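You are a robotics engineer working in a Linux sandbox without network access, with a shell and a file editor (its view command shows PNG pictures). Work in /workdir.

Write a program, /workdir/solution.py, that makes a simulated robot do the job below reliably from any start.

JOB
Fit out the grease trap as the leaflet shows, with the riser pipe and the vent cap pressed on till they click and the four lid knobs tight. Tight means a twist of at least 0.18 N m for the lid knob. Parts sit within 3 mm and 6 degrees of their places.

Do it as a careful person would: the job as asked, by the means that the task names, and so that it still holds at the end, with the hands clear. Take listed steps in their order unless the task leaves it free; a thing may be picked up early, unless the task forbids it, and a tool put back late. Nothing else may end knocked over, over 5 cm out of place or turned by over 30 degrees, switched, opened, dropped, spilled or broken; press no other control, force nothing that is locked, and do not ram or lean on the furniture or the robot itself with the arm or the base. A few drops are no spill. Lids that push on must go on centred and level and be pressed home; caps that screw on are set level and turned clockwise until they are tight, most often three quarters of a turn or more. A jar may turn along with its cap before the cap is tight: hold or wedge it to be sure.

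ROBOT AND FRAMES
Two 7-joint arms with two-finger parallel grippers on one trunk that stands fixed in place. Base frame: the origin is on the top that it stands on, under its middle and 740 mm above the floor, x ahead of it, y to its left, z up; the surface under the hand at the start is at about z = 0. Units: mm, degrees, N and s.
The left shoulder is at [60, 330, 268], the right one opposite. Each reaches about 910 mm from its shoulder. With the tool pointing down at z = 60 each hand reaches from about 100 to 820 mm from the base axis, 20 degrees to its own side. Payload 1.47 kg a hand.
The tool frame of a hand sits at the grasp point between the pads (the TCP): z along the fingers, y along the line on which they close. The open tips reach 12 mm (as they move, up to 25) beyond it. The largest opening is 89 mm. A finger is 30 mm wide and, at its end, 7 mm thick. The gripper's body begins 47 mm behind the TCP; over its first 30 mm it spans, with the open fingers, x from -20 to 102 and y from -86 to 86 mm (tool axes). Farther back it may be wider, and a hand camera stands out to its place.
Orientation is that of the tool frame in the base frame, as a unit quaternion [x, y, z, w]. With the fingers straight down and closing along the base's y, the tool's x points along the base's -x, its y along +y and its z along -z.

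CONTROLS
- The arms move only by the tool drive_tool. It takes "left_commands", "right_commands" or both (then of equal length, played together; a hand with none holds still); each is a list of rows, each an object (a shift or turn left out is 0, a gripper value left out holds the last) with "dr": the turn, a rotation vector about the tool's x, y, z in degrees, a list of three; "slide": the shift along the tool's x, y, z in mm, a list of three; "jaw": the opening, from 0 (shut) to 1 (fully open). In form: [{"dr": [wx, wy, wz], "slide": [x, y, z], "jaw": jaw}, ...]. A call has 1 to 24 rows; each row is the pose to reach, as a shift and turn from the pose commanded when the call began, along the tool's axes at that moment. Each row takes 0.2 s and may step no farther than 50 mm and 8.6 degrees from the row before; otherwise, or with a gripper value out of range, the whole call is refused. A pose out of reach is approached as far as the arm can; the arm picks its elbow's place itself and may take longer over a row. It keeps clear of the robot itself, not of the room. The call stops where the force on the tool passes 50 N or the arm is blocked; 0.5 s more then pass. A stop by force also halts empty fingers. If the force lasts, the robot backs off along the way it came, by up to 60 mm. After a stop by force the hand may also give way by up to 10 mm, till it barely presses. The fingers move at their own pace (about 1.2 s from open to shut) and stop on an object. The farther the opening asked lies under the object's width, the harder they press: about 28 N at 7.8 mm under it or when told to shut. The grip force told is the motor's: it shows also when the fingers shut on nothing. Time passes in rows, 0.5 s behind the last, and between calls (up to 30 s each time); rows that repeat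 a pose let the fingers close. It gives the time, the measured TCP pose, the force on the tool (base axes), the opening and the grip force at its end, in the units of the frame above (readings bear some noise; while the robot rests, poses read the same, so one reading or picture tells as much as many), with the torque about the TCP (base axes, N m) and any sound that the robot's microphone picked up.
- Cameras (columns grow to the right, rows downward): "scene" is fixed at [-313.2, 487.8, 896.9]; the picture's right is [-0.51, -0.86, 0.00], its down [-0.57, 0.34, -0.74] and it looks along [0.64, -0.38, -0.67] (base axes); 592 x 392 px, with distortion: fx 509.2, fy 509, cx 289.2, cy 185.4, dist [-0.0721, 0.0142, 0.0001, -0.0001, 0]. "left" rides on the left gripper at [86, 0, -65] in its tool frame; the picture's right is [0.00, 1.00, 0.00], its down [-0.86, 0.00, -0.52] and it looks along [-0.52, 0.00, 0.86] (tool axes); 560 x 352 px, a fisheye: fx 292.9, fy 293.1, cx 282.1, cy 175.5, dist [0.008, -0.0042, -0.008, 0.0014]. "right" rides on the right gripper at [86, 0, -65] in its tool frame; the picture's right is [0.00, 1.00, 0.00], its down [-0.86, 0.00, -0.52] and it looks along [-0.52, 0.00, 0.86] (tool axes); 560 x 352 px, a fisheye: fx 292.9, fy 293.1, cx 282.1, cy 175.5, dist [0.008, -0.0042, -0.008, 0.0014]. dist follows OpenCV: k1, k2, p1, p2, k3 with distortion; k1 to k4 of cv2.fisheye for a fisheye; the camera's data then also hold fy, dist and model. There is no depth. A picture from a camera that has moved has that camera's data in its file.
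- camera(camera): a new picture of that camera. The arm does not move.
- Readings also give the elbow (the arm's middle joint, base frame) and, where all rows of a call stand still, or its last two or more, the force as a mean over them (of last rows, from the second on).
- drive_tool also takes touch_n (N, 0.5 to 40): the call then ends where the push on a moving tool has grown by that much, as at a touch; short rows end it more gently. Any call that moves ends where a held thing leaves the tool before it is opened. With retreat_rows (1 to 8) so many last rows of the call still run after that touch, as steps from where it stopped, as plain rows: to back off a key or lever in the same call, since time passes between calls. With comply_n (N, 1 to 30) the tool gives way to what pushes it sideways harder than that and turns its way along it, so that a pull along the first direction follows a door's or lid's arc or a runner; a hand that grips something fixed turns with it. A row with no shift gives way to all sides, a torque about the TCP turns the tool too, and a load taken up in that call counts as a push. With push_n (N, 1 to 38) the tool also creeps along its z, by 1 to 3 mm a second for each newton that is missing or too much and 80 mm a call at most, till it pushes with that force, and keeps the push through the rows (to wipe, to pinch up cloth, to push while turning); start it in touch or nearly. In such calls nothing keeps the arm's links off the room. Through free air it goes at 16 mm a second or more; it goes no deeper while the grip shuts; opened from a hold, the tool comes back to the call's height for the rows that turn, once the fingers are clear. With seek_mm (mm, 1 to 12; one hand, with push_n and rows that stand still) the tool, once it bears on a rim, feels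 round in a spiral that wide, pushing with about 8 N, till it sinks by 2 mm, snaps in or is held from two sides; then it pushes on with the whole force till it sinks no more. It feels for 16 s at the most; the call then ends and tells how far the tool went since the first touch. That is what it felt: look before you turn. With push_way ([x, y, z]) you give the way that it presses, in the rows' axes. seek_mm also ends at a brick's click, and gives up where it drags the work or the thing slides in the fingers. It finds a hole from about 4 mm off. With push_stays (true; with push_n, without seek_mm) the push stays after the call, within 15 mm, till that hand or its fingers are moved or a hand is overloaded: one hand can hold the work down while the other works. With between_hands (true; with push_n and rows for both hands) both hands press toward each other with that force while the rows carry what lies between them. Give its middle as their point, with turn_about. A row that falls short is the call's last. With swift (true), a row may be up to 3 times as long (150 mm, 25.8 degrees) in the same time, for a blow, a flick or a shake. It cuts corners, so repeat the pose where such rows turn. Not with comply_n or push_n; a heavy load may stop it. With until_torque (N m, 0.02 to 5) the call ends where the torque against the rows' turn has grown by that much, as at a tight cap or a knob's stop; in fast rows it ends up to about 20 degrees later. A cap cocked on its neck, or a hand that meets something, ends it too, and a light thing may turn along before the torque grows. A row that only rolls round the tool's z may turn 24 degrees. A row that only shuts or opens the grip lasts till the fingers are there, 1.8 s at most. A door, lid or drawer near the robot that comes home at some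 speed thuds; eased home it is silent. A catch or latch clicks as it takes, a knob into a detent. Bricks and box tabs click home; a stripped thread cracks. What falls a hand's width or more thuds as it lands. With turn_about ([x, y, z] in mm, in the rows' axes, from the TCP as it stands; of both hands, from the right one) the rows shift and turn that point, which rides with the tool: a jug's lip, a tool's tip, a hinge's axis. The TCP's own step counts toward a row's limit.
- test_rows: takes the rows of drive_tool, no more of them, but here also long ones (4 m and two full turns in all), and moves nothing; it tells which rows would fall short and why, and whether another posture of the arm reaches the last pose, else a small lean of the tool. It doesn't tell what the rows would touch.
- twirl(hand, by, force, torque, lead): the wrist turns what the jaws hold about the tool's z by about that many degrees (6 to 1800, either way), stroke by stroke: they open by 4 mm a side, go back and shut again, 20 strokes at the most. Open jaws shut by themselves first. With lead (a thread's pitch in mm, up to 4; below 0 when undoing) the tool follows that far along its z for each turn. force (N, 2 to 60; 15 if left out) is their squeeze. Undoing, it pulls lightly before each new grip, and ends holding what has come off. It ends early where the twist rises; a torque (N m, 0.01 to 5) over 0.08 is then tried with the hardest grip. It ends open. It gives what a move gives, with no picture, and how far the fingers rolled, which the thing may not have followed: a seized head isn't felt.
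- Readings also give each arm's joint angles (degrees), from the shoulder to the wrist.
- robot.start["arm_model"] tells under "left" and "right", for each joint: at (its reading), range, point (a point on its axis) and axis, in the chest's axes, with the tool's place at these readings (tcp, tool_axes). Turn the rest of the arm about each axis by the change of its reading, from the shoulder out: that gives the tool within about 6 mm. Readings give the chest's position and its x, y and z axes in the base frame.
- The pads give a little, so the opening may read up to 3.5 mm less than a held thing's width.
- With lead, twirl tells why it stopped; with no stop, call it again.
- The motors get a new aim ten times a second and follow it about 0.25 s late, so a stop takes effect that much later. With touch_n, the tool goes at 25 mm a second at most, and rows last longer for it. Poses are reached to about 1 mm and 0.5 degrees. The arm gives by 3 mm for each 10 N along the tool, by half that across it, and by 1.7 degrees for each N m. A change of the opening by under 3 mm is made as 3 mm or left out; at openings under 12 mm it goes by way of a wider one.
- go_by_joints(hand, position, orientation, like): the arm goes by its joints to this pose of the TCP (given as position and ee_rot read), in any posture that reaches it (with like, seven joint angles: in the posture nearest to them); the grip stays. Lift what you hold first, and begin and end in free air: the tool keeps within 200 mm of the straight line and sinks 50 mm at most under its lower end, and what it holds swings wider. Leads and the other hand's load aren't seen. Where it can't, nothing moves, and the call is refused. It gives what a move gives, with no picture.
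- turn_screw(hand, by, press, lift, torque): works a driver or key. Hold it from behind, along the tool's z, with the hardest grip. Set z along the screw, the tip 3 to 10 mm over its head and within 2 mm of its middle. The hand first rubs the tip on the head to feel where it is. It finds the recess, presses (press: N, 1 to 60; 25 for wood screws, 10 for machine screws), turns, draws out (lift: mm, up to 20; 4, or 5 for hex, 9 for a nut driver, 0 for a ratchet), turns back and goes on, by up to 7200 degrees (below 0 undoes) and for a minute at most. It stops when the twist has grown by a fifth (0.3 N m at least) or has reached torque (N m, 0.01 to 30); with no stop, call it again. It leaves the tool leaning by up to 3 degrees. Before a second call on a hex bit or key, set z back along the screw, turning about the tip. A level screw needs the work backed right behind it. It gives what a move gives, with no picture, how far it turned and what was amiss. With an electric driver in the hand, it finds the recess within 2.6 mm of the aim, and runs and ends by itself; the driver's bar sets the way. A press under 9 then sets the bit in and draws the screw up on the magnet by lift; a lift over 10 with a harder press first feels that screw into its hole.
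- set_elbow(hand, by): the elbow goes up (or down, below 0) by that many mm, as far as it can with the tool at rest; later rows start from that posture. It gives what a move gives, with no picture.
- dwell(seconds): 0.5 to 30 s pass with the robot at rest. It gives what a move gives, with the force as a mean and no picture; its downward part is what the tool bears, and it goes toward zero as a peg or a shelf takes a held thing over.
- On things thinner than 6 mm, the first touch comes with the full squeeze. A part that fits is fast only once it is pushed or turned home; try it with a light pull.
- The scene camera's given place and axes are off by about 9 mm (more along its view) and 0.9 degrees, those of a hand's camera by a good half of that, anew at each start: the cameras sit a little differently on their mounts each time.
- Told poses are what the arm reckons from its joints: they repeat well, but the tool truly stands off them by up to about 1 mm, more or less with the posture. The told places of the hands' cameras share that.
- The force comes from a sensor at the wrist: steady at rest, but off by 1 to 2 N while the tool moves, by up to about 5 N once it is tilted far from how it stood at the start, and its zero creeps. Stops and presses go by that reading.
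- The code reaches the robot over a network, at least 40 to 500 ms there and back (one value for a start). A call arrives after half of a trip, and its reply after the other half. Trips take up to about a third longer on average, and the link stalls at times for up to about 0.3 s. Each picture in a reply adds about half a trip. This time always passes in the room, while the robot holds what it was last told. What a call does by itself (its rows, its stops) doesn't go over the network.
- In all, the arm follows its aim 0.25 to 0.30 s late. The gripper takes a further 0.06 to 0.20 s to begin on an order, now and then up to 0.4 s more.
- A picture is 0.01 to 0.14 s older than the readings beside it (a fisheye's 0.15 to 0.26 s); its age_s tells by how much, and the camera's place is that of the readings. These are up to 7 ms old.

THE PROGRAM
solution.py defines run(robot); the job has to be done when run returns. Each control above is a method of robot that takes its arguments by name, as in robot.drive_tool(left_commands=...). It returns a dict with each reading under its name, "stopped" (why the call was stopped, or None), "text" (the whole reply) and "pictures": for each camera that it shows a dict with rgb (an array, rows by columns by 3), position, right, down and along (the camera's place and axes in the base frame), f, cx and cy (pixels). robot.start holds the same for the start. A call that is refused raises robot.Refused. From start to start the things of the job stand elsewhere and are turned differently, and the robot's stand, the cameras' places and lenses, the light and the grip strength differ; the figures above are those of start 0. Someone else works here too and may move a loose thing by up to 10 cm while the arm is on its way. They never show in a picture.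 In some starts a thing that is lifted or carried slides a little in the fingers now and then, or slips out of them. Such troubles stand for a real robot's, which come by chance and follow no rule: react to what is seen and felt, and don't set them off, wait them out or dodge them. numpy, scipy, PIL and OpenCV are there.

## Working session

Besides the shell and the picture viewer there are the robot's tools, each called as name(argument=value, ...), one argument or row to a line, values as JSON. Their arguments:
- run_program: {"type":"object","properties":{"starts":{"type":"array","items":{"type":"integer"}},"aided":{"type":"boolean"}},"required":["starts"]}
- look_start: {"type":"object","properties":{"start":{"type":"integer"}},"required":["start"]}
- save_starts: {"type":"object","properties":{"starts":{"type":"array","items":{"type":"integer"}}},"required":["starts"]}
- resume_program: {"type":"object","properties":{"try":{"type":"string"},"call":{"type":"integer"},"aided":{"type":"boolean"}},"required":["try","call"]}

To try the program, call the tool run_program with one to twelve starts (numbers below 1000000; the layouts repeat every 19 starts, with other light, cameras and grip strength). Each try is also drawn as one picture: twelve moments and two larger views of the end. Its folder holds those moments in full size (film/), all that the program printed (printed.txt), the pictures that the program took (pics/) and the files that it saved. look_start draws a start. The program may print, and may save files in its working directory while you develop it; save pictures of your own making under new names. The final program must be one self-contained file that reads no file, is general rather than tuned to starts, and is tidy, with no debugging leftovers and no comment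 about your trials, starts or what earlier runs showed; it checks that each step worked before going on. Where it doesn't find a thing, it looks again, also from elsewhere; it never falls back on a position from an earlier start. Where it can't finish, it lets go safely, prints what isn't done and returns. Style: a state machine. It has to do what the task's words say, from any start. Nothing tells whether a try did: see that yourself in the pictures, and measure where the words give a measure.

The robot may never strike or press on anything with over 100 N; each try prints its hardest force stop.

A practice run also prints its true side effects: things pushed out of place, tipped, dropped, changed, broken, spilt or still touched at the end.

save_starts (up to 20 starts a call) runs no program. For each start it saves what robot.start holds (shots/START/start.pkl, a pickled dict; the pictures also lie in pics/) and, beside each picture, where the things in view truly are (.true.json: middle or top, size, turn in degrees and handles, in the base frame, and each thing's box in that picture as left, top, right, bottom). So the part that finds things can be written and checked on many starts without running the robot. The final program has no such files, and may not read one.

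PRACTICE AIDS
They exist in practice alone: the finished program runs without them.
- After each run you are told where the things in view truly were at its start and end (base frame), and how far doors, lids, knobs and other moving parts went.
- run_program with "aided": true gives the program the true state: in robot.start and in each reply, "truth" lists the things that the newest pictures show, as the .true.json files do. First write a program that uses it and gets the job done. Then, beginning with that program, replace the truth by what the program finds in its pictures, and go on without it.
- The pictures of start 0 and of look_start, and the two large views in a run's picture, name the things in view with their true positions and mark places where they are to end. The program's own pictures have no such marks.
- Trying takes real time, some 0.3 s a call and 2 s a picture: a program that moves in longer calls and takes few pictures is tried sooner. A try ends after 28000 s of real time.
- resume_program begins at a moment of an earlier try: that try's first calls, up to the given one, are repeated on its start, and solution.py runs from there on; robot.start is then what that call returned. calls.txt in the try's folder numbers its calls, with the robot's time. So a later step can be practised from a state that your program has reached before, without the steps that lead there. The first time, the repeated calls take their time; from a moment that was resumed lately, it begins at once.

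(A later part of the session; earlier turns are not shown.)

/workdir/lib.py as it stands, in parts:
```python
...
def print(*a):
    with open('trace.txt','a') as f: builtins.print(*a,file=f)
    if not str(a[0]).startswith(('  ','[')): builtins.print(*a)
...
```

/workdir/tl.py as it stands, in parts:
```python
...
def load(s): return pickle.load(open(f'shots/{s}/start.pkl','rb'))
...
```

```bash
cd /workdir && cat src/l_eyes.py src/e_fit.py src/g_find.py
```

```text
# ---------------------------------------------------------------------------
# Looking
# ---------------------------------------------------------------------------

# Poses of the left hand (x, y, z, yaw, pitch) that show its half of the table; the right one mirrors them.
SURVEYS = (
    [(300, 120, 380, 90, 0), (450, 0, 380, 180, 0), (470, 340, 380, 180, 0), (420, 680, 380, 200, 0),
     (280, 560, 380, 90, -15), (300, 480, 380, 270, -5), (330, 100, 380, 270, -15), (300, 200, 360, 35, -20)],
    [(260, -30, 320, 180, 0), (400, 60, 340, 300, -15), (520, 260, 340, 240, -15), (520, 520, 320, 150, -15),
     (330, 720, 320, 160, -10), (160, 680, 320, 260, 0), (360, 330, 320, 140, 0), (260, 140, 320, 140, 0)],
)
LEAST_SUPPORT = 0.3
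ROUND_PARTS = ("riser", "knob", "cap")


def colour_match(thing, T, views, others):
    """How much of what the views would show of the thing at T has its colour."""
    points, shares = apply(T, thing.model.skin + 0.15 * (thing.model.middle - thing.model.skin)), []
    for view in views:
        seen = points[view.sees(points, others)]
        if len(seen):
            shares.append(sample(view.share(SIGNS[thing.name][0].colour), view.project(seen)[None])[0])
    return float(np.concatenate(shares).mean()) if shares else 0.0


def distance(thing, a, b):
    """How far the thing's farthest point lies apart in two poses, its symmetry aside."""
    if thing.name in ROUND_PARTS:
        ends = [(0, 0, 0), 2 * thing.model.middle]
        return float(np.linalg.norm(apply(a, ends) - apply(b, ends), axis=1).max())
    count = PARTS[thing.name].symmetry if thing.name in PARTS else 1
    return float(min(np.linalg.norm(apply(a @ turn(z=360 * k / count), thing.model.skin) - apply(b, thing.model.skin), axis=1).max()
                     for k in range(count)))


class Eyes:
    def __init__(self, mover):
        self.mover, self.planner, self.hands = mover, mover.planner, mover.hands
        self.scene = self.planner.scene
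        self.surveys = 0

    @property
    def free_hands(self):
        return [hand for hand in self.hands if not hand.load]

    def survey(self):
        """Pictures of the whole table, from other places than the last time."""
        views = []
        for hand in sorted(self.free_hands, key=lambda hand: hand.parked):
            for x, y, z, yaw, pitch in SURVEYS[self.surveys % len(SURVEYS)]:
                tool = tool_pose((x, y * hand.arm.side, z), yaw * hand.arm.side, pitch)
                try:
                    for posture in hand.arm.postures(tool)[:1]:
                        self.mover.go(hand, tool, posture)
                        hand.open_to(FULL_OPENING)
                        views.append(hand.look())
                except Setback as why:
                    print(f"A view was left out: {why}")
        self.surveys += 1
        return views

    def settle(self, thing, guesses, views):
        """The best fit that one of the guesses leads to, and its support; it rests as guessed unless the views object."""
        others = self.scene.solids([thing])
        views = best_views(thing.model, guesses[0], views, others, 6)
        if not views:
            return guesses[0], 0.0
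        fits = match(thing.model, guesses, views, others, PLANAR)
        if thing.name in PARTS:
            loose = match(thing.model, [T for T, _ in fits[:2]], views, others, FREE)[0]
            if loose[1] > fits[0][1] + 0.1:
                return loose
        return fits[0]

    def candidates(self, thing, views, masks, region, count):
        """Poses that the thing may have in the views, as (worth, support, pose), the likeliest first."""
        found = []
        for sign in SIGNS[thing.name]:
            for score, place in spot(sign, views, masks, BOARD_TOP / 2 * (thing.name in PARTS), region, count):
                ground = self.scene.ground(place[:3, 3]) * (thing.name in PARTS)
                place = raised(place, ground - place[2, 3])
                T, support = self.settle(thing, [place @ attitude for attitude in sign.attitudes], views)
                found.append((score * support, support, T))
        return sorted(found, key=lambda candidate: -candidate[0])

    def take_stock(self):
        """Surveys the table, calibrates the cameras and notes where everything seems to be."""
        views = self.survey()
        for hand in self.hands:
            own = [view for view in views if view.camera is hand.camera]
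            if len(own) < 4:
                raise Setback(f"the {hand.name} camera has too few views")
            calibrate(hand.camera, own)
        self.scene.map_table(views)
        masks = [view.clear_pixels(STAND) for view in views]
        for name, count in STOCK.items():
            things = self.scene.named(name)
            found = self.candidates(things[0], views, masks, self.scene.table, 2 * count)
            for thing, (worth, support, T) in zip(things, found):
                trace('stock', thing, (round(worth, 2), round(support, 2)), T=T)
                if worth > 0.1:
                    self.note(thing, T, best_views(thing.model, T, views, self.scene.solids(), 6))
                    masks = [mask * view.clear_pixels(thing.solids) for mask, view in zip(masks, views)]
        self.scene.racks = [box(10, 54, (0, 25)).moved(thing.pose) for thing in self.scene.things
                            if thing.name in SLOT_X and thing.pose is not None]

    def look_at(self, thing, count=2, farther=0.0):
        views = []
        for _ in range(4):
            hand, vantages = self.planner.vantages(thing, self.free_hands, count - len(views), farther)
            try:
                for tool, posture in vantages:
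                    self.mover.go(hand, tool, posture)
                    views.append(hand.look())
                break
            except Setback as why:
                print(f"A view was left out: {why}")
        return views

    def inspect(self, thing):
        """Looks closely where the thing is thought to be, and around; tells whether it was found."""
        farther = 0.0
        for _ in range(3):
            views = self.look_at(thing, 2 + bool(farther), farther)
            T = self.find_in(thing, views, 150 + farther) if views else None
            if T is None:
                if farther:
                    return False
                farther = 110.0
                continue
            before = thing.centre
            self.note(thing, T, views)
            if np.linalg.norm(thing.centre - before) < 35 and not farther:
                break
            farther = 0.0
        return True

    def find_in(self, thing, views, radius):
        """The thing's pose in the views, within radius of where it is thought to be, or None."""
        others = self.scene.solids([thing])
        masks = [view.clear_pixels(others) for view in views]
        near = np.linalg.norm(plane_grid(0, CELL)[..., :2] - thing.centre[:2], axis=-1) < radius
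        found = self.candidates(thing, views, masks, self.scene.table & near, 2)
        T, support = self.settle(thing, [thing.pose], views)
        found.append((0.6 * support * colour_match(thing, T, views, others), support, T))
        trace('inspect', thing, [(round(w, 2), round(s, 2)) for w, s, _ in found], T=max(found, key=lambda candidate: candidate[0])[2])
        found = [(support, T) for worth, support, T in found if worth > 0.15 and support > LEAST_SUPPORT]
        return max(found, key=lambda fit: fit[0])[1] if found else None

    def search(self, thing):
        """Looks over the whole table for the thing, and closely at each likely place."""
        for _ in SURVEYS:
            views = self.survey()
            masks = [view.clear_pixels(self.scene.solids([thing])) for view in views]
            for worth, _, T in self.candidates(thing, views, masks, self.scene.table, 4)[:4]:
                if worth > 0.06:
                    self.note(thing, T, views)
                    if self.inspect(thing):
                        return True
        return False

    def note(self, thing, T, views):
        """Takes a fitted pose into the scene; the views also tell which way round the thing lies."""
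        if thing.name == "riser" or thing.model.marks:
            others = self.scene.solids([thing])
            if thing.name == "riser":
                axis, reversal, evidence = 2, END_FOR_END, socket_evidence(T, views, others)
            else:
                axis, reversal, evidence = 0, HALF_TURN, mark_evidence(thing.model, T, views, others)
            agreement = 0.0 if thing.pose is None else T[:3, axis] @ thing.pose[:3, axis]
            certainty = min(thing.certainty, 4) * np.sign(agreement) * (abs(agreement) > 0.8) + evidence
            T, thing.certainty = T @ reversal if certainty < 0 else T, abs(certainty)
            trace('way', thing, (round(evidence, 1), round(thing.certainty, 1)), T=T)
        self.scene.put(thing, T)

    def refit(self, thing, views, freedom):
        """The thing's pose refined in the views, or None where they don't show it there."""
        others = self.scene.solids([thing])
        T, support = fit_pose(thing.model, thing.pose, views, freedom, (8, 5, 3, 2, 2), others)
        colour = colour_match(thing, T, views, others)
        trace('refit', thing, (round(support, 2), round(colour, 2), round(distance(thing, T, thing.pose), 1)), T=T)
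        return T if support > LEAST_SUPPORT and colour > 0.4 else None

    def refit_tank(self, views):
        T = self.refit(self.scene.tank, views, PLANAR)
        if T is None:
            raise TankMoved("the tank is no longer where it was")
        self.scene.put(self.scene.tank, T)

    def refit_load(self, hand, view):
        """Measures how the load sits in the fingers, where it may have slid down or swung."""
        bare = View(view.camera, view.rgb, view.tool, view.opening)
        spin = 0 if hand.load.name in ROUND_PARTS else 1
        pads = view.tool @ shift(z=12)

        def best(guesses, freedom):
            return max((fit_pose(hand.load.model, T, [bare], freedom, (7, 4, 2.5, 2), axes=view.tool[:3, :3]) for T in guesses),
                       key=lambda fit: fit[1])

        slid = best([raised(view.tool @ hand.load_pose, -drop) for drop in (0, 4, 8, 12, 16)], (1.5, 1, 5, 0, 0, spin))
        swung = best([pads @ turn(y=angle) @ inv(pads) @ slid[0] for angle in (0, -4, 4, -9, 9, -16, 16)], (5, 1, 5, spin, 5, spin))
        T, support = swung if swung[1] > slid[1] + 0.09 else slid
        trace('load', hand.load, [(round(s, 2), (np.r_[(inv(view.tool) @ P @ pose(hand.load.model.middle))[:3, 3] - (hand.load_pose @ pose(hand.load.model.middle))[:3, 3], rotvec(inv(view.tool) @ P @ inv(hand.load_pose))]).round(1).tolist()) for P, s in (slid, swung)], T=T)
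        if support > LEAST_SUPPORT:
            hand.load_pose = inv(view.tool) @ T


# ---------------------------------------------------------------------------
# Fitting a model's edges to pictures
# ---------------------------------------------------------------------------

@dataclass
class Model:
    """A thing in its own frame: origin in the middle of its foot, z up."""
    name: str
    solids: list
    edges: np.ndarray
    barrels: list = field(default_factory=list)     # cylinders whose flanks count as edges
    marks: list = field(default_factory=list)       # pairs of points and a colour that tell its ends apart

    @cached_property
    def skin(self):
        return skin(self.solids, 12)

    @cached_property
    def middle(self):
        return (self.skin.min(axis=0) + self.skin.max(axis=0)) / 2

    def outline(self, T, view, others=()):
        """The edges that view shows of the model at T, in the model's frame."""
        eye = apply(inv(T), view.eye[:3, 3])
        edges = np.vstack([self.edges] + [flanks(barrel, eye) for barrel in self.barrels])
        seen = view.sees(apply(T, edges[:, :3]), others)
        for solid in self.solids:
            seen[seen] = ~solid.hides(edges[seen, :3], eye, -0.45)
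        return edges[seen]


def placed(T, edges):
    return np.hstack([apply(T, edges[:, :3]), edges[:, 3:] @ T[:3, :3].T])


# How far a fit may move a pose: shifts in mm, then turns in degrees.
SLIDE = np.array([20, 20, 0, 0, 0, 0])
PLANAR = np.array([20, 20, 0, 0, 0, 20])
LEVEL = np.array([20, 20, 10, 0, 0, 20])
FREE = np.array([20, 20, 10, 5, 5, 20])


def fit_pose(model, T, views, freedom, reaches=(6, 4, 2.5, 2), others=(), axes=np.eye(3)):
    """Moves the model from T onto the edges in the views.

    Gives the pose and its support, the share of its visible edges that the pictures bear out."""
    free = np.asarray(freedom) > 0
    stiffness = np.diag(1 / np.asarray(freedom, float)[free] ** 2)
    tones = [view.tones for view in views]
    total, support = np.zeros(6), 0.0
    for reach in reaches:
        centre = apply(T, model.middle)
        rows, misses, strengths = [], [], []
        for view, tone in zip(views, tones):
            edges = placed(T, model.outline(T, view, others))
            if len(edges) < 8:
                continue
            found, normal, strength = search_edges(view, tone, edges, reach)
            pixels = view.project(edges[:, :3])
            slope = np.stack([np.sum((view.project(edges[:, :3] + step) - pixels) * normal, axis=1)
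                              for step in np.eye(3)], axis=1)
            rows.append(np.hstack([slope @ axes, np.radians(np.cross(edges[:, :3] - centre, slope)) @ axes]))
            misses.append(np.sum((found - pixels) * normal, axis=1))
            strengths.append(strength)
        if not rows:
            return T, 0.0
        J, miss, strength = np.vstack(rows)[:, free], np.concatenate(misses), np.concatenate(strengths)
        step = np.zeros(free.sum())
        for scale in np.geomspace(reach, reach / 3, 5):
            weight = strength / (1 + ((miss - J @ step) / scale) ** 2) ** 2
            step = np.linalg.solve((J.T * weight) @ J + stiffness, (J.T * weight) @ miss - stiffness @ total[free])
        support = float(np.mean(strength * np.exp(-((miss - J @ step) / 1.2) ** 2)))
        six = np.zeros(6)
        six[free] = step
        total += six
        frame = pose(centre, axes)
        T = frame @ twist(six) @ inv(frame) @ T
    return T, support


# ---------------------------------------------------------------------------
# Finding things
# ---------------------------------------------------------------------------

CELL = 3.0


@dataclass
class Sign:
    """How a thing in one attitude shows from above: a patch of colour at some height."""
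    colour: str
    height: float
    half: tuple                     # half the patch's length and width, or its radius
    attitudes: list                 # the thing's poses that give this patch, seen from its middle on the ground


def on_side(length, radius, angle=90):
    return shift(z=radius) @ turn(y=angle) @ shift(z=-length / 2)


def both_ways(T):
    return [T, turn(z=180) @ T]


def round_attitudes(length, radius, count):
    return [np.eye(4), on_side(length, length / 2, 180)] + [turn(z=360 * k / count) @ on_side(length, radius) for k in range(count)]


ROUGHLY = [turn(z=yaw) for yaw in (0, -4, 4, -8, 8)]

SIGNS = {
    "tank": [Sign("grey", RIM, (135, 96), [np.eye(4)])],
    "closed tank": [Sign("grey", RIM + LID_THICKNESS, (135, 96), [np.eye(4)])],
    "lid": [Sign("grey", 17, (135, 96), [shift(z=10), np.eye(4)])],
    "leaflet": [Sign("paper", 0, (45, 210), both_ways(shift(x=-45)))],
    "inlet baffle": [Sign("red", 98, (7, 27), ROUGHLY)],
    "outlet baffle": [Sign("blue", 94, (7, 27), ROUGHLY)],
    "basket": [Sign("yellow", 60, (34, 64), ROUGHLY)],
    "riser": [Sign("grey", 20, (27, 20), both_ways(on_side(52, 19.3))),
              Sign("grey", 45, (21,), [np.eye(4), on_side(52, 26, 180)])],
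    "knob": [Sign("black", 14, (15,), round_attitudes(20, 13.5, 8))],
    "cap": [Sign("blue", 12, (16,), round_attitudes(19, 15, 8))],
}


def overhead(views, masks, colours, z):
    """The mean share of the colours on the plane at height z, and how well each cell was seen."""
    grid = plane_grid(z, CELL)
    total, weight = np.zeros((2,) + grid.shape[:2], np.float32)
    for view, mask in zip(views, masks):
        eye = view.eye[:3, 3]
        near = np.hypot(grid[..., 0] - eye[0], grid[..., 1] - eye[1]) < 2.3 * (eye[2] - z)
        if not near.any():
            continue
        window = tuple(slice(k.min(), k.max() + 1) for k in np.nonzero(near))
        pixels = view.project(grid[window])
        seen = ramp(sample(mask, pixels), 0.8, 1) * ramp(unit(eye - grid[window])[..., 2], 0.4, 0.8)
        seen *= view.camera.covers(pixels)
        total[window] += seen * sample(sum(view.share(colour) for colour in colours), pixels)
        weight[window] += seen
    return total / (weight + 1e-3), np.minimum(weight, 1)


def best_run(values):
    """The slice with the largest sum."""
    sums = np.r_[0, np.cumsum(values)]
    end = np.argmax(sums - np.minimum.accumulate(sums))
    return slice(np.argmin(sums[:end + 1]), end)


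def patch_kernels(half, yaw, border):
    """The inside of a patch and a border around it, on the overhead grid."""
    n = int((np.linalg.norm(half) + 1.5 * border + 3) / CELL)
    cells = np.stack(np.mgrid[-n:n + 1, -n:n + 1, 0:1], axis=-1)[:, :, 0] * CELL
    shape = cylinder(half[0], (-999, 999)) if len(half) == 1 else box(*half, 999).moved(turn(z=yaw))
    distance = shape.distance(cells)
    inside = ramp(distance, 1, -2) * (distance > -2 * border)
    around = ramp(distance, 0, 3) * (distance < border + 2)
    return [(kernel / kernel.sum()).astype(np.float32) for kernel in (inside, around)]


def spot(sign, views, masks, ground, region, count):
    """The likeliest places of a sign, as pairs of a score and the pose of the patch's middle on the ground."""
    share, seen = overhead(views, masks, [sign.colour], ground + sign.height)
    small = max(sign.half) < 40
    yaws = [0] if len(sign.half) == 1 else np.arange(0, 180, 10 if small else 4)
    scores = []
    for yaw in yaws:
        inside, around = ([cv2.filter2D(image, -1, kernel, borderType=cv2.BORDER_CONSTANT) for image in (share * seen, seen)]
                          for kernel in patch_kernels(sign.half, yaw, 8 if small else 14))
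        scores.append(inside[0] / np.maximum(inside[1], 0.6) - (around[0] + 0.02) / (around[1] + 0.04))
    best, which = np.max(scores, axis=0) * region, np.argmax(scores, axis=0)
    grid, places = plane_grid(ground, CELL), []
    while len(places) < count and best.max() > 0.25:
        cell = np.unravel_index(best.argmax(), best.shape)
        places.append((float(best[cell]), flat(*grid[cell], yaws[which[cell]])))
        best[np.linalg.norm(grid - grid[cell], axis=-1) < 1.7 * max(sign.half)] = 0
    return places


def view_worth(model, T, view, others):
    """Grows with how many of the model's edges the view shows, and how large."""
    pixels = view.project(apply(T, model.outline(T, view, others)[:, :3])).astype(np.float32)
    return len(pixels) * np.sqrt(cv2.contourArea(cv2.convexHull(pixels))) if len(pixels) > 2 else 0.0


def best_views(model, T, views, others, count):
    worth = [view_worth(model, T, view, others) for view in views]
    return [views[k] for k in np.argsort(worth)[::-1][:count] if worth[k] > 0.25 * max(worth)]


def match(model, guesses, views, others, freedom):
    """Fits each guess; gives the pairs of pose and support, the best first."""
    fits = [fit_pose(model, T, views, freedom, (7, 4), others) for T in guesses]
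    fits = [fit_pose(model, T, views, freedom, (3, 2, 2), others) for T, _ in sorted(fits, key=lambda fit: -fit[1])[:4]]
    return sorted(fits, key=lambda fit: -fit[1])


END_FOR_END = shift(z=52) @ turn(y=180)
HALF_TURN = turn(z=180)


def mark_evidence(model, T, views, others):
    """Positive where the model's marks show as at T, negative where they show as with it turned half round."""
    evidence = 0.0
    for view, (marks, colour), (sign, P) in itertools.product(views, model.marks, ((1, T), (-1, T @ HALF_TURN))):
        points = apply(P, marks)
        points = points[view.sees(points, others) & view.sees(points, moved(model.solids, P), -1.0)]
        if len(points) > 3:
            evidence += 2 * sign * float(sample(view.share(colour), view.project(points)[None]).mean())
    return evidence


def socket_evidence(T, views, others):
    """Positive where the riser's wide socket lies at the foot of T, negative where it lies at the top.

    The socket shows by its width and by the thin line of its step."""
    widths, lines = [], []
    for view in views:
        eye = apply(inv(T), view.eye[:3, 3])
        if not 27 < angle_between(eye - (0, 0, 26), UP) < 153:
            continue
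        swell = []
        for zone in ((2, 14), (38, 50)):
            edges = flanks(cylinder(19.2, zone), eye, 1.0)
            points, outward = apply(T, edges[:, :3]), unit(edges[:, :3] * (1, 1, 0)) @ T[:3, :3].T
            found, normal, strength = search_edges(view, view.tones, placed(T, edges), 4)
            pixels = view.project(points)
            offset = np.sum((found - pixels) * normal, axis=1) / np.sum((view.project(points + outward) - pixels) * normal, axis=1)
            offset[~view.sees(points, others) | (strength < 0.15)] = np.nan
            swell.append([np.nanmedian(side) if np.isfinite(side).sum() > 4 else np.nan for side in offset.reshape(2, -1)])
        widths.append(np.clip(np.sum(np.subtract(*swell)) / 2, -1, 1))
        contrast = []
        for z in (16, 36):
            arc = ring(19.2, z, count=90)[:, :3]
            arc = arc[(np.sum(unit(arc * (1, 1, 0)) * unit(eye - arc), axis=1) > 0.25) & view.sees(apply(T, arc), others)]
            if len(arc) < 10:
                break
            strips = apply(T, arc[:, None] + np.arange(-4, 4.1, 0.25)[:, None] * UP)
            profile = sample(view.tones, view.project(strips)).mean(axis=(0, 2))
            contrast.append(np.abs(2 * profile[6:-6] - profile[:-12] - profile[12:]).max())
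        if len(contrast) == 2:
            lines.append(np.clip((contrast[0] - contrast[1]) / 0.08, -1, 1))
    return float(np.nansum(widths) + np.sum(lines))
```

```bash
cd /workdir && cat src/d_view.py; cat devrun.py devlog.py build.sh sim0.py refs.py
```

```text
# ---------------------------------------------------------------------------
# Hand cameras and their pictures
# ---------------------------------------------------------------------------

WOOD = np.array([1.125, 1.0, 0.845])         # the table's colour under white light


class Camera:
    """A fisheye on a gripper; its mount and colour balance are refined by calibrate()."""

    def __init__(self, picture):
        self.focal = np.array([picture["f"], picture["fy"]])
        self.centre = np.array([picture["cx"], picture["cy"]])
        self.series = np.r_[np.asarray(picture["dist"])[::-1], 1.0]
        self.size = np.array(picture["rgb"].shape[1::-1])
        self.mount = NOMINAL_MOUNT
        self.gains = np.ones(3)

    def pixels(self, points):
        radius = np.hypot(points[..., 0], points[..., 1]) + 1e-9
        angle = np.arctan2(radius, points[..., 2])
        bent = angle * np.polyval(self.series, np.minimum(angle, 1.3) ** 2)
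        return self.centre + self.focal * points[..., :2] * (bent / radius)[..., None]

    def rays(self, pixels):
        xy = (pixels - self.centre) / self.focal
        angle = bent = np.linalg.norm(xy, axis=-1, keepdims=True) + 1e-9
        for _ in range(4):
            angle = bent / np.polyval(self.series, angle ** 2)
        return np.concatenate([xy * np.sin(angle) / bent, np.cos(angle)], axis=-1)

    def covers(self, pixels, border=3):
        inside = np.all((pixels > border) & (pixels < self.size - 1 - border), axis=-1)
        return inside & (np.linalg.norm((pixels - self.centre) / self.focal, axis=-1) < 1.02)


def sample(image, pixels):
    shape = pixels.shape[:-1]
    grid = pixels.reshape(-1, shape[-1], 2).astype(np.float32)
    values = cv2.remap(image, grid, None, cv2.INTER_LINEAR, borderMode=cv2.BORDER_REPLICATE)
    return values.reshape(shape + image.shape[2:])


class View:
    """One picture, with the tool pose and opening it was taken at."""

    def __init__(self, camera, rgb, tool, opening, load=()):
        self.camera, self.rgb, self.tool, self.opening = camera, rgb, tool, opening
        self.gripper = moved(fingers(opening) + PALM[:1] + list(load), tool)

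    @property
    def eye(self):
        return self.tool @ self.camera.mount

    def project(self, points):
        return self.camera.pixels(apply(inv(self.eye), points))

    def on_plane(self, pixels, z):
        eye = self.eye
        way = self.camera.rays(np.asarray(pixels, float)) @ eye[:3, :3].T
        return eye[:3, 3] + way * (z - eye[2, 3]) / way[..., 2:]

    def sees(self, points, solids=(), grow=1.5):
        """Which points are in the picture and hidden neither by the gripper nor by the solids."""
        seen = self.camera.covers(self.project(points))
        for solid in [*self.gripper, *solids]:
            seen[seen] = ~solid.hides(points[seen], self.eye[:3, 3], grow)
        return seen

    def clear_pixels(self, solids=(), grow=2.5):
        """A mask of the pixels that show neither the gripper nor the solids."""
        grid = np.stack(np.meshgrid(*(np.arange(1, n, 3) for n in self.camera.size)), axis=-1).astype(float)
        eye = self.eye
        far = eye[:3, 3] + 1500 * self.camera.rays(grid) @ eye[:3, :3].T
        clear = self.camera.covers(grid)
        for solid in [*self.gripper, *solids]:
            clear[clear] = ~solid.hides(far[clear], eye[:3, 3], grow)
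        return cv2.resize(clear.astype(np.float32), tuple(self.camera.size))

    @cached_property
    def tones(self):
        """The picture in logarithms of balanced colour."""
        smooth = cv2.GaussianBlur(self.rgb.astype(np.float32), (0, 0), 0.7)
        return np.log(smooth * self.camera.gains.astype(np.float32) + 12)

    def share(self, colour):
        """How far each pixel has the named colour, from 0 to 1."""
        level = self.tones[..., 1]
        red, yellow = self.tones[..., 0] - level, level - self.tones[..., 2]
        plain = ramp(red, -0.15, -0.08) * ramp(yellow, -0.25, -0.15)
        return {
            "red": lambda: ramp(red, 0.35, 0.6) * ramp(yellow, 0.35, 0.2),
            "orange": lambda: ramp(red, 0.4, 0.55) * ramp(yellow, 0.25, 0.4),
            "yellow": lambda: ramp(yellow, 0.45, 0.65) * ramp(red, 0.55, 0.4),
            "green": lambda: ramp(red, -0.08, -0.15) * ramp(yellow, -0.08, 0),
            "blue": lambda: ramp(yellow, -0.15, -0.3),
            "wood": lambda: ramp(red + yellow, 0.1, 0.17) * ramp(red, 0.4, 0.3) * ramp(yellow, 0.6, 0.45),
            "paper": lambda: ramp(red + yellow, 0.22, 0.14) * plain,
            "grey": lambda: ramp(red + yellow, 0.16, 0.08) * plain,
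            "dark": lambda: ramp(cv2.blur(level, (41, 41)) - level, 0.15, 0.5),
            "black": lambda: plain * ramp(yellow, 0.6, 0.4) * np.maximum(
                ramp(np.percentile(level[::4, ::4], 70) - level, 0.25, 0.8), 0.8 * ramp(red + yellow, 0.16, 0.08)),
        }[colour]().astype(np.float32)


def plane_grid(z, step, x=(-80, 720), y=(-960, 960)):
    X, Y = np.meshgrid(np.arange(*x, step), np.arange(*y, step), indexing="ij")
    return np.stack([X, Y, np.full(X.shape, z)], axis=-1).astype(float)


def search_edges(view, tones, edges, reach):
    """Looks across each predicted edge for the nearest strong one.

    Gives the pixels found, the normals, and a strength from 0 to 1."""
    pixels = view.project(edges[:, :3])
    along = unit(view.project(edges[:, :3] + 0.5 * edges[:, 3:]) - pixels)
    normal = along[:, ::-1] * (-1, 1)
    offsets = np.arange(-reach - 1.5, reach + 1.51, 0.5)
    across = pixels[:, None] + offsets[:, None] * normal[:, None]
    profile = sum(sample(tones, across + side * along[:, None]) for side in (-1.2, 0, 1.2)) / 3
    change = profile[:, 4:] - profile[:, :-4]
    grey = change.mean(axis=-1)
    slope = np.sqrt(grey ** 2 + 1.5 * ((change - grey[..., None]) ** 2).sum(axis=-1))
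    peak = (slope[:, 1:-1] >= slope[:, :-2]) & (slope[:, 1:-1] > slope[:, 2:])
    strength = slope[:, 1:-1] ** 2 / (slope[:, 1:-1] ** 2 + 0.12 ** 2)
    best = np.argmax(peak * strength * np.exp(-(offsets[3:-3] / reach) ** 2), axis=1)
    rows = np.arange(len(edges))
    a, b, c = (slope[rows, best + k] for k in range(3))
    offset = offsets[3:-3][best] + 0.25 * np.clip((a - c) / np.minimum(a - 2 * b + c, -1e-6), -1, 1)
    return pixels + offset[:, None] * normal, normal, (peak * strength)[rows, best]


# ---------------------------------------------------------------------------
# Calibration of a hand camera against the table's grain and its own fingers
# ---------------------------------------------------------------------------

def balance_colours(camera, views):
    """Wood is the most common warm colour around the robot; it serves as the colour reference."""
    grid = plane_grid(0, 12, (0, 640), (-450, 450)).reshape(-1, 3)
    colours = np.vstack([sample(v.rgb, v.project(grid[v.sees(grid)])[None])[0] for v in views]).astype(float)
    colours = colours[(colours.max(axis=1) < 250) & (colours.min(axis=1) > 50)]
    warmth = colours[:, 0] / colours[:, 2]
    low, high = np.percentile(warmth, (60, 88))
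    wood = colours[(warmth >= low) & (warmth <= high)]
    camera.gains = WOOD / np.median(wood / wood[:, 1:2], axis=0)


def is_wood(tones):
    red, blue = tones[..., 0] - tones[..., 1], tones[..., 1] - tones[..., 2]
    return (red > -0.03) & (red < 0.27) & (blue > -0.02) & (blue < 0.47)


def match_grain(views, reach, step=1.5, half=10):
    """Spots on the table that two views both show, as rows (view, view, pixel, pixel)."""
    grid = plane_grid(0, step)
    maps = []
    for view in views:
        pixels = view.project(grid)
        tones = sample(view.tones, pixels)
        steep = unit(view.eye[:3, 3] - grid)[..., 2] > 0.55
        usable = (sample(view.clear_pixels(), pixels) > 0.99) & steep & is_wood(cv2.blur(tones, (5, 5)))
        usable = cv2.erode(usable.astype(np.uint8), np.ones((2 * half + 1,) * 2))
        edge = half + reach + 1
        usable[:edge] = usable[-edge:] = usable[:, :edge] = usable[:, -edge:] = 0
        grain = tones[..., 1] + tones[..., 2]
        maps.append((cv2.GaussianBlur(grain, (0, 0), 0.8) - cv2.GaussianBlur(grain, (0, 0), 4), usable))
    matches = []
    for i, j in itertools.combinations(range(len(views)), 2):
        spots = cv2.goodFeaturesToTrack(maps[i][0], 50, 0.02, 14, mask=maps[i][1] & maps[j][1], blockSize=7)
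        for col, row in [] if spots is None else spots[:, 0].astype(int):
            patch, field_ = (maps[k][0][row - n:row + n + 1, col - n:col + n + 1] for k, n in ((i, half), (j, half + reach)))
            score = cv2.matchTemplate(field_, patch, cv2.TM_CCOEFF_NORMED)
            r, c = np.unravel_index(score.argmax(), score.shape)
            if score[r, c] < 0.75 or min(r, c) == 0 or max(r, c) == 2 * reach:
                continue
            n = score[r - 1:r + 2, c - 1:c + 2].astype(float)
            mixed = (n[2, 2] + n[0, 0] - n[0, 2] - n[2, 0]) / 4
            curve = np.array([[n[2, 1] + n[0, 1] - 2 * n[1, 1], mixed], [mixed, n[1, 2] + n[1, 0] - 2 * n[1, 1]]])
            if np.linalg.eigvalsh(curve)[1] < -0.02:
                move = np.array([r, c]) - reach - np.linalg.solve(curve, [n[2, 1] - n[0, 1], n[1, 2] - n[1, 0]]) / 2
                spot = grid[row, col]
                matches.append([i, j, *views[i].project(spot), *views[j].project(spot + [*move * step, 0])])
    return np.array(matches).reshape(-1, 6)


def finger_outline(opening):
    """The straight outlines of the open fingers as the camera sees them."""
    edges = []
    for s in (-1, 1):
        pad = s * opening / 2 + 0.6
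        edges += [line((16, pad + 3 * s, 9.05), (16, pad + 6 * s, 9.05), 0.4),
                  line((10, pad, 10.3), (-10, pad, 10.3), 1.5),
                  line((-14.25, pad, 6), (-14.25, pad, -10), 1.5),
                  line((16, pad + 6.4 * s, 8), (16, pad + 6.4 * s, 0), 1.0)]
    return np.vstack(edges)


def calibrate(camera, views):
    """Refines the camera's mount; gives the median mismatch on the table in mm."""
    balance_colours(camera, views)
    tools = np.array([view.tool for view in views])
    blend = View(camera, np.percentile([view.rgb for view in views], 75, axis=0), np.eye(4), views[0].opening)
    edges = finger_outline(np.mean([view.opening for view in views]))
    six = np.zeros(6)
    for reach, finger_reach in ((13, 0), (4, 7), (0, 3)):
        if reach:
            matches = match_grain(views, reach)
            pairs = [(matches[:, k].astype(int), camera.rays(matches[:, 2 + 2 * k:4 + 2 * k])) for k in (0, 1)]
        found, normal, strength = search_edges(blend, blend.tones, edges, max(finger_reach, 1))

        def misfit(six):
            mount = NOMINAL_MOUNT @ twist(six)
            spots = []
            for index, rays in pairs:
                eyes = (tools @ mount)[index]
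                way = (eyes[:, :3, :3] @ rays[..., None])[..., 0]
                spots.append(eyes[:, :2, 3] - way[:, :2] * eyes[:, 2:3, 3] / way[:, 2:])
            off = np.sum((camera.pixels(apply(inv(mount), edges[:, :3])) - found) * normal, axis=1)
            return np.r_[(spots[0] - spots[1]).ravel(), off * strength * bool(finger_reach), six / [60, 60, 60, 6, 6, 6]]

        weights = np.r_[np.full(2 * len(matches), min(1, 100 / max(len(matches), 1))), np.ones(len(edges) + 6)]
        fit = least_squares(misfit, six, f_scale=0.7,
                            loss=lambda z: weights * np.array([np.log1p(z), 1 / (1 + z), -1 / (1 + z) ** 2]))
        six = fit.x
        camera.mount = NOMINAL_MOUNT @ twist(six)
    return np.median(np.abs(fit.fun[:2 * len(matches)])) if len(matches) > 40 else np.inf


import os, time, traceback, builtins
def print(*a):
    with open('trace.txt','a') as f: builtins.print(*a,file=f)
    if not str(a[0]).startswith(('  ','[')): builtins.print(*a)
_G = {}
NM = {'grease trap tank':'tank','inlet baffle':'inlet baffle','outlet baffle':'outlet baffle','strainer basket':'basket','trap lid':'lid','riser pipe':'riser','lid knob':'knob','vent cap':'cap','leaflet':'leaflet'}
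def _last(key):
    for n,k,r in reversed(_G['robot']._log):
        if r.get(key) is not None: return r[key]
def trace(tag, who, info='', T=None):
    rb=_G.get('robot')
    if rb is None: return
    calls=_G.get('base',0)+sum(1 for n,k,r in rb._log if n not in('start','note'))
    if tag=='state':
        print('[%d t%.0f cpu%.0f] %s %s'%(calls,_last('time_s'),time.process_time(),who.state.name,who.thing.name if who.thing else ''))
        if _G.get('save',True):
            hs=[who]+who.hands
            for h in hs: h.robot=None
            _G.setdefault('cps',{})[calls]=_pickle.dumps(_plain(who))
            for h in hs: h.robot=rb
        if who.state.name==_G.get('stop'): who.state=State.FINISH
        return
    if tag=='plan':
        p=who; print('   plan',p.hand.name,'lean',p.grip.lean,'w',p.grip.width,'cost %.1f (%.1f %.1f)'%(p.cost,p.pick.cost,p.place.cost),'op',p.pick.opening,p.place.opening,'seat' if p.seat is not None else 'spot',p.goal[:3,3].round(),'tilt %d'%tilt(p.goal)); return
    extra=''
    if T is not None:
        name=who.name.replace('closed ',''); C=apply(T,MODELS[name].middle); extra='at %s t%.1f'%(C.round(1),tilt(T))
        tr=[t for t in (_last('truth') or []) if NM.get(t['name'])==name]
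        if tr:
            t=min(tr,key=lambda t:np.linalg.norm(C-t['centre'])); extra+=' err %s true t%s'%((C-t['centre']).round(1),t['tilt'])
            if name not in ROUND_PARTS: extra+=' dyaw %.1f'%wrap(bearing(T)-t['yaw'],180 if name not in('tank','lid') else 360)
    print('   %d'%calls,tag,who.name,str(info).replace('np.float64',''),extra)
def _plain(job):
    sc=job.scene; idx=lambda t: None if t not in sc.things else sc.things.index(t)
    tr=job.transfer
    return dict(things=[dict(vars(t),model=t.name) for t in sc.things],scene={k:v for k,v in vars(sc).items() if k in('table','bare')},
        solids={k:[(s.frame,s.half,s.round) for s in getattr(sc,k)] for k in('boards','racks','clutter')},
        hands=[dict({k:v for k,v in vars(h).items() if k not in('robot','arm','camera','load')},load=idx(h.load),mount=h.camera.mount,gains=h.camera.gains) for h in job.hands],
        job={k:v for k,v in vars(job).items() if isinstance(v,(int,float,str,bool))},state=job.state.name,thing=idx(job.thing),surveys=job.eyes.surveys,
        transfer=tr and dict(hand=job.hands.index(tr.hand),grip=vars(tr.grip),pick=vars(tr.pick),place=vars(tr.place),seat=tr.seat))
def _restore(job,d):
    sc=job.scene; th=lambda i: None if i is None else sc.things[i]
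    sc.things=sc.things[:len(d['things'])]
    for t,v in zip(sc.things,d['things']): vars(t).update(v,model=MODELS[v['model']])
    vars(sc).update(d['scene']); vars(sc).update({k:[Solid(*s) for s in v] for k,v in d['solids'].items()})
    for h,v in zip(job.hands,d['hands']):
        v=dict(v); h.camera.mount,h.camera.gains=v.pop('mount'),v.pop('gains'); vars(h).update(v,load=th(v['load']))
    vars(job).update(d['job']); job.state=State[d['state']]; job.thing=th(d['thing']); job.eyes.surveys=d['surveys']; t=d['transfer']
    job.transfer=t and Transfer(job.hands[t['hand']],Grip(**t['grip']),Reach(**t['pick']),Reach(**t['place']),t['seat'])
def run(robot):
    np.set_printoptions(suppress=True,precision=2,linewidth=170)
    rb=_G['robot']=Logged(robot); cfg=eval(open('/workdir/cfg.txt').read()); _G.update(cfg)
    try:
        if cfg.get('resume'):
            d,call=cfg['resume']; _G['base']=call; first=_pickle.load(open(f'/workdir/runs/{d}/first.pkl','rb')); rb.start=first
            open('base.txt','w').write(str(call))
            _G['cps']={k:v for k,v in _pickle.load(open(f'/workdir/runs/{d}/cps.pkl','rb')).items() if k<=call}
        _pickle.dump(rb.start,open('first.pkl','wb'))
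        job=Job(rb)
        if cfg.get('resume'): _restore(job,_pickle.loads(_G['cps'][call]))
        job.run()
    except Exception: traceback.print_exc(); print(traceback.format_exc())
    finally:
        rb.save(); _pickle.dump(_G.get('cps',{}),open('cps.pkl','wb'))
import pickle as _pickle
class Logged:
    def __init__(s,robot):
        s._r=robot; s.start=robot.start; s.Refused=robot.Refused; s._log=[('start',{},robot.start)]
    def __getattr__(s,name):
        f=getattr(s._r,name)
        def call(**kw):
            try: r=f(**kw)
            except s._r.Refused as e:
                s._log.append((name,kw,{'refused':str(e)})); raise
            s._log.append((name,kw,r)); return r
        return call
    def note(s,tag,**kw): s._log.append(('note',dict(tag=tag,**kw),{}))
    def save(s):
        out=[]
        for n,k,r in s._log:
            r=dict(r)
            if r.get('pictures'):
                r['pictures']={c:dict(p,rgb=cv2.imencode('.png',p['rgb'])[1]) for c,p in r['pictures'].items()}
            out.append((n,k,r))
        _pickle.dump(out,open('log.pkl','wb'))
#!/bin/bash
# build.sh extra... : core sources followed by the given files
cd /workdir; cat src/[a-y]_*.py "$@" > solution.py; python3 -c "import ast;ast.parse(open('solution.py').read())"
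from dv import *
import functools; print=functools.partial(print,flush=True)
import json,glob
class FakeRobot:
    def __init__(s,n): s.start=pickle.load(open(f'shots/{n}/start.pkl','rb'))
def truth_of(s):
    th={}
    for f in glob.glob(f'shots/{s}/pics/*.true.json'):
        for t in json.load(open(f))['things']: th[(t['name'],tuple(t['centre']))]=t
    return list(th.values())
def true_pose(t,flip=False):
    n=NM[t['name']]; m=MODELS[n]; C=np.array(t['centre'],float)
    if n=='leaflet': return flat(*C[:2],0,t['yaw']+90)@shift(x=-96.5)
    if t['tilt']>30: return pose(C)@turn(z=t['yaw']+180*flip)@turn(y=90)@pose(-m.middle)
    return flat(*C[:2],t['foot_top_z'][0],t['yaw'])
def make(s,flip=False):
    r=FakeRobot(s); hands=[Hand(r,h) for h in HANDS]; sc=Scene(); sc.clutter=[]; tr=truth_of(s)
    for t in tr:
        n=NM.get(t['name'])
        if n:
            th=[x for x in sc.named(n) if x.pose is None]
            if th: th[0].pose=true_pose(t,flip)
        elif 'board' in t['name'] and 'size' in t: sc.boards.append(box(t['size'][0]/2,t['size'][1]/2,(0,8)).moved(flat(*t['centre'][:2],0,t['yaw'])))
    for th in sc.things:
        if 'baffle' in th.name: sc.racks.append(box(9.5,54,(0,25)).moved(th.pose))
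    g=plane_grid(0,CELL); y0=sc.tank.pose[1,3]
    sc.table=(g[...,0]>-60)&(g[...,0]<700)&(g[...,1]>min(-420,y0-600))&(g[...,1]<max(420,y0+520)); sc.bare=sc.table.copy()
    for b in sc.boards: sc.bare&=b.distance(g+UP)>0
    for h in hands: h.joints=h.arm.rest_posture; h.parked=True
    return sc,hands,Planner(sc,hands)
def desc(p): return '%s lean%d cost %.1f(%.1f,%.1f) op%d'%(p.hand.name[0],p.grip.lean,p.cost,p.pick.cost,p.place.cost,p.pick.opening)+('' if p.seat is not None else ' ->spot %s t%d'%(p.goal[:2,3].round(),tilt(p.goal)))
if __name__=='__main__':
  for s in map(int,sys.argv[1:]):
    for flip in (0,1):
        sc,hands,P=make(s,flip); print('START',s,flip,[t.name for t in sc.things if t.pose is None])
        for n in ['riser','inlet baffle','outlet baffle','basket','lid','knob','cap'][:1 if flip else 9]:
            for th in sc.named(n):
                if th.pose is None: continue
                for k in range(4):
                    t0=time.time(); h,vs=P.vantages(th,hands,2); t1=time.time(); p=P.next_transfer(th)
                    (not p or p.cost>11 or len(vs)<2 or k>1 or (k and n!='riser')) and print('  ',n,'vant',h.name[0],len(vs),'%.1fs'%(t1-t0),desc(p) if p else 'NO PLAN !!!!!','%.1fs'%(time.time()-t1))
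                    if not p: break
                    for a in hands: a.parked=a is not p.hand; a.joints=a.arm.rest_posture
                    for q,load in ((p.pick.posture,None),(p.place.posture,th)):
                        p.hand.load,p.hand.load_pose=load,inv(p.grip.tool); q0=p.hand.joints; r=next(P.routes(p.hand,q),None); p.hand.joints=q
                        if r is None: print('      route None',q0.round(),q.round())
                    p.hand.load=None
                    th.pose=p.goal
                    if p.seat is not None:
                        th.seat=p.seat; sc.put(sc.tank,sc.tank.pose)
                        if n=='lid': sc.close_tank()
                        if n in('knob','cap','riser'):
                            h,r=P.from_above(th,(0,0,{'knob':7,'cap':18.5,'riser':52}[n]),{'knob':(44,27),'cap':(0,0),'riser':(25,25)}[n]); h or print('NO SCREW',n)
                        break
from dv2 import *
V,cps,R,first=runviews(sys.argv[1])
for i,(n,k,r) in R.items():
    if n=='go_by_joints' and i>=int(sys.argv[2]): print(i,k['hand'],'REF' if 'refused' in r else 'ok ',np.round(k['position']),np.round(k['like']),'from',np.round(last[k['hand']+'_joint angles']),np.round(last[k['hand']+'_position']))
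    if 'left_position' in r: last=r
```

```bash
cd /workdir && ls shots/13/pics shots/4/pics && python3 -c "
import cv2,numpy as np,glob
ims=[cv2.imread(f'shots/{s}/pics/000_scene.png') for s in (2,4,7,10,13,16)]
print([i.shape for i in ims])
cv2.imwrite('v.png',np.vstack([np.hstack(ims[:3]),np.hstack(ims[3:])]))
"; python3 -c "
import pickle,numpy as np
s=pickle.load(open('shots/0/start.pkl','rb'))
for h in ('left','right'):
    m=s['arm_model'][h]
    for k,v in m.items(): print(h,k,np.round(v,2).tolist())
"
```

```text
shots/13/pics:
000_left.json
000_left.png
000_left.true.json
000_right.json
000_right.png
000_right.true.json
000_scene.json
000_scene.png
000_scene.true.json

shots/4/pics:
000_left.json
000_left.png
000_left.true.json
000_right.json
000_right.png
000_right.true.json
000_scene.json
000_scene.png
000_scene.true.json
[(392, 592, 3), (392, 592, 3), (392, 592, 3), (392, 592, 3), (392, 592, 3), (392, 592, 3)]
left at [69.82, -54.62, -38.39, 129.99, -30.52, 96.5, -138.72]
left range [[-175.0, 175.0], [-116.0, 118.0], [-175.0, 175.0], [-3.0, 181.0], [-175.0, 175.0], [-95.0, 178.0], [-175.0, 175.0]]
left point [[60.0, 330.0, 0.0], [60.0, 330.0, 0.0], [-22.4, 554.2, 169.7], [16.4, 543.1, 203.2], [292.5, 354.0, 309.7], [292.5, 354.0, 309.7], [349.8, 303.5, 213.0]]
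left axis [[0.0, 0.0, -1.0], [0.94, 0.34, 0.0], [0.28, -0.77, -0.58], [0.61, 0.61, -0.51], [-0.75, 0.65, -0.12], [0.66, 0.75, -0.0], [-0.0, 0.0, 1.0]]Traceback (most recent call last):
  File "<string>", line 6, in <module>
    for k,v in m.items(): print(h,k,np.round(v,2).tolist())
                                    ~~~~~~~~^^^^^
    return _wrapfunc(a, 'round', decimals=decimals, out=out)
    return _wrapit(obj, method, *args, **kwds)
    result = getattr(arr, method)(*args, **kwds)
numpy._core._exceptions._UFuncOutputCastingError: Cannot cast ufunc 'multiply' output from dtype('float64') to dtype('bool') with casting rule 'same_kind'
```

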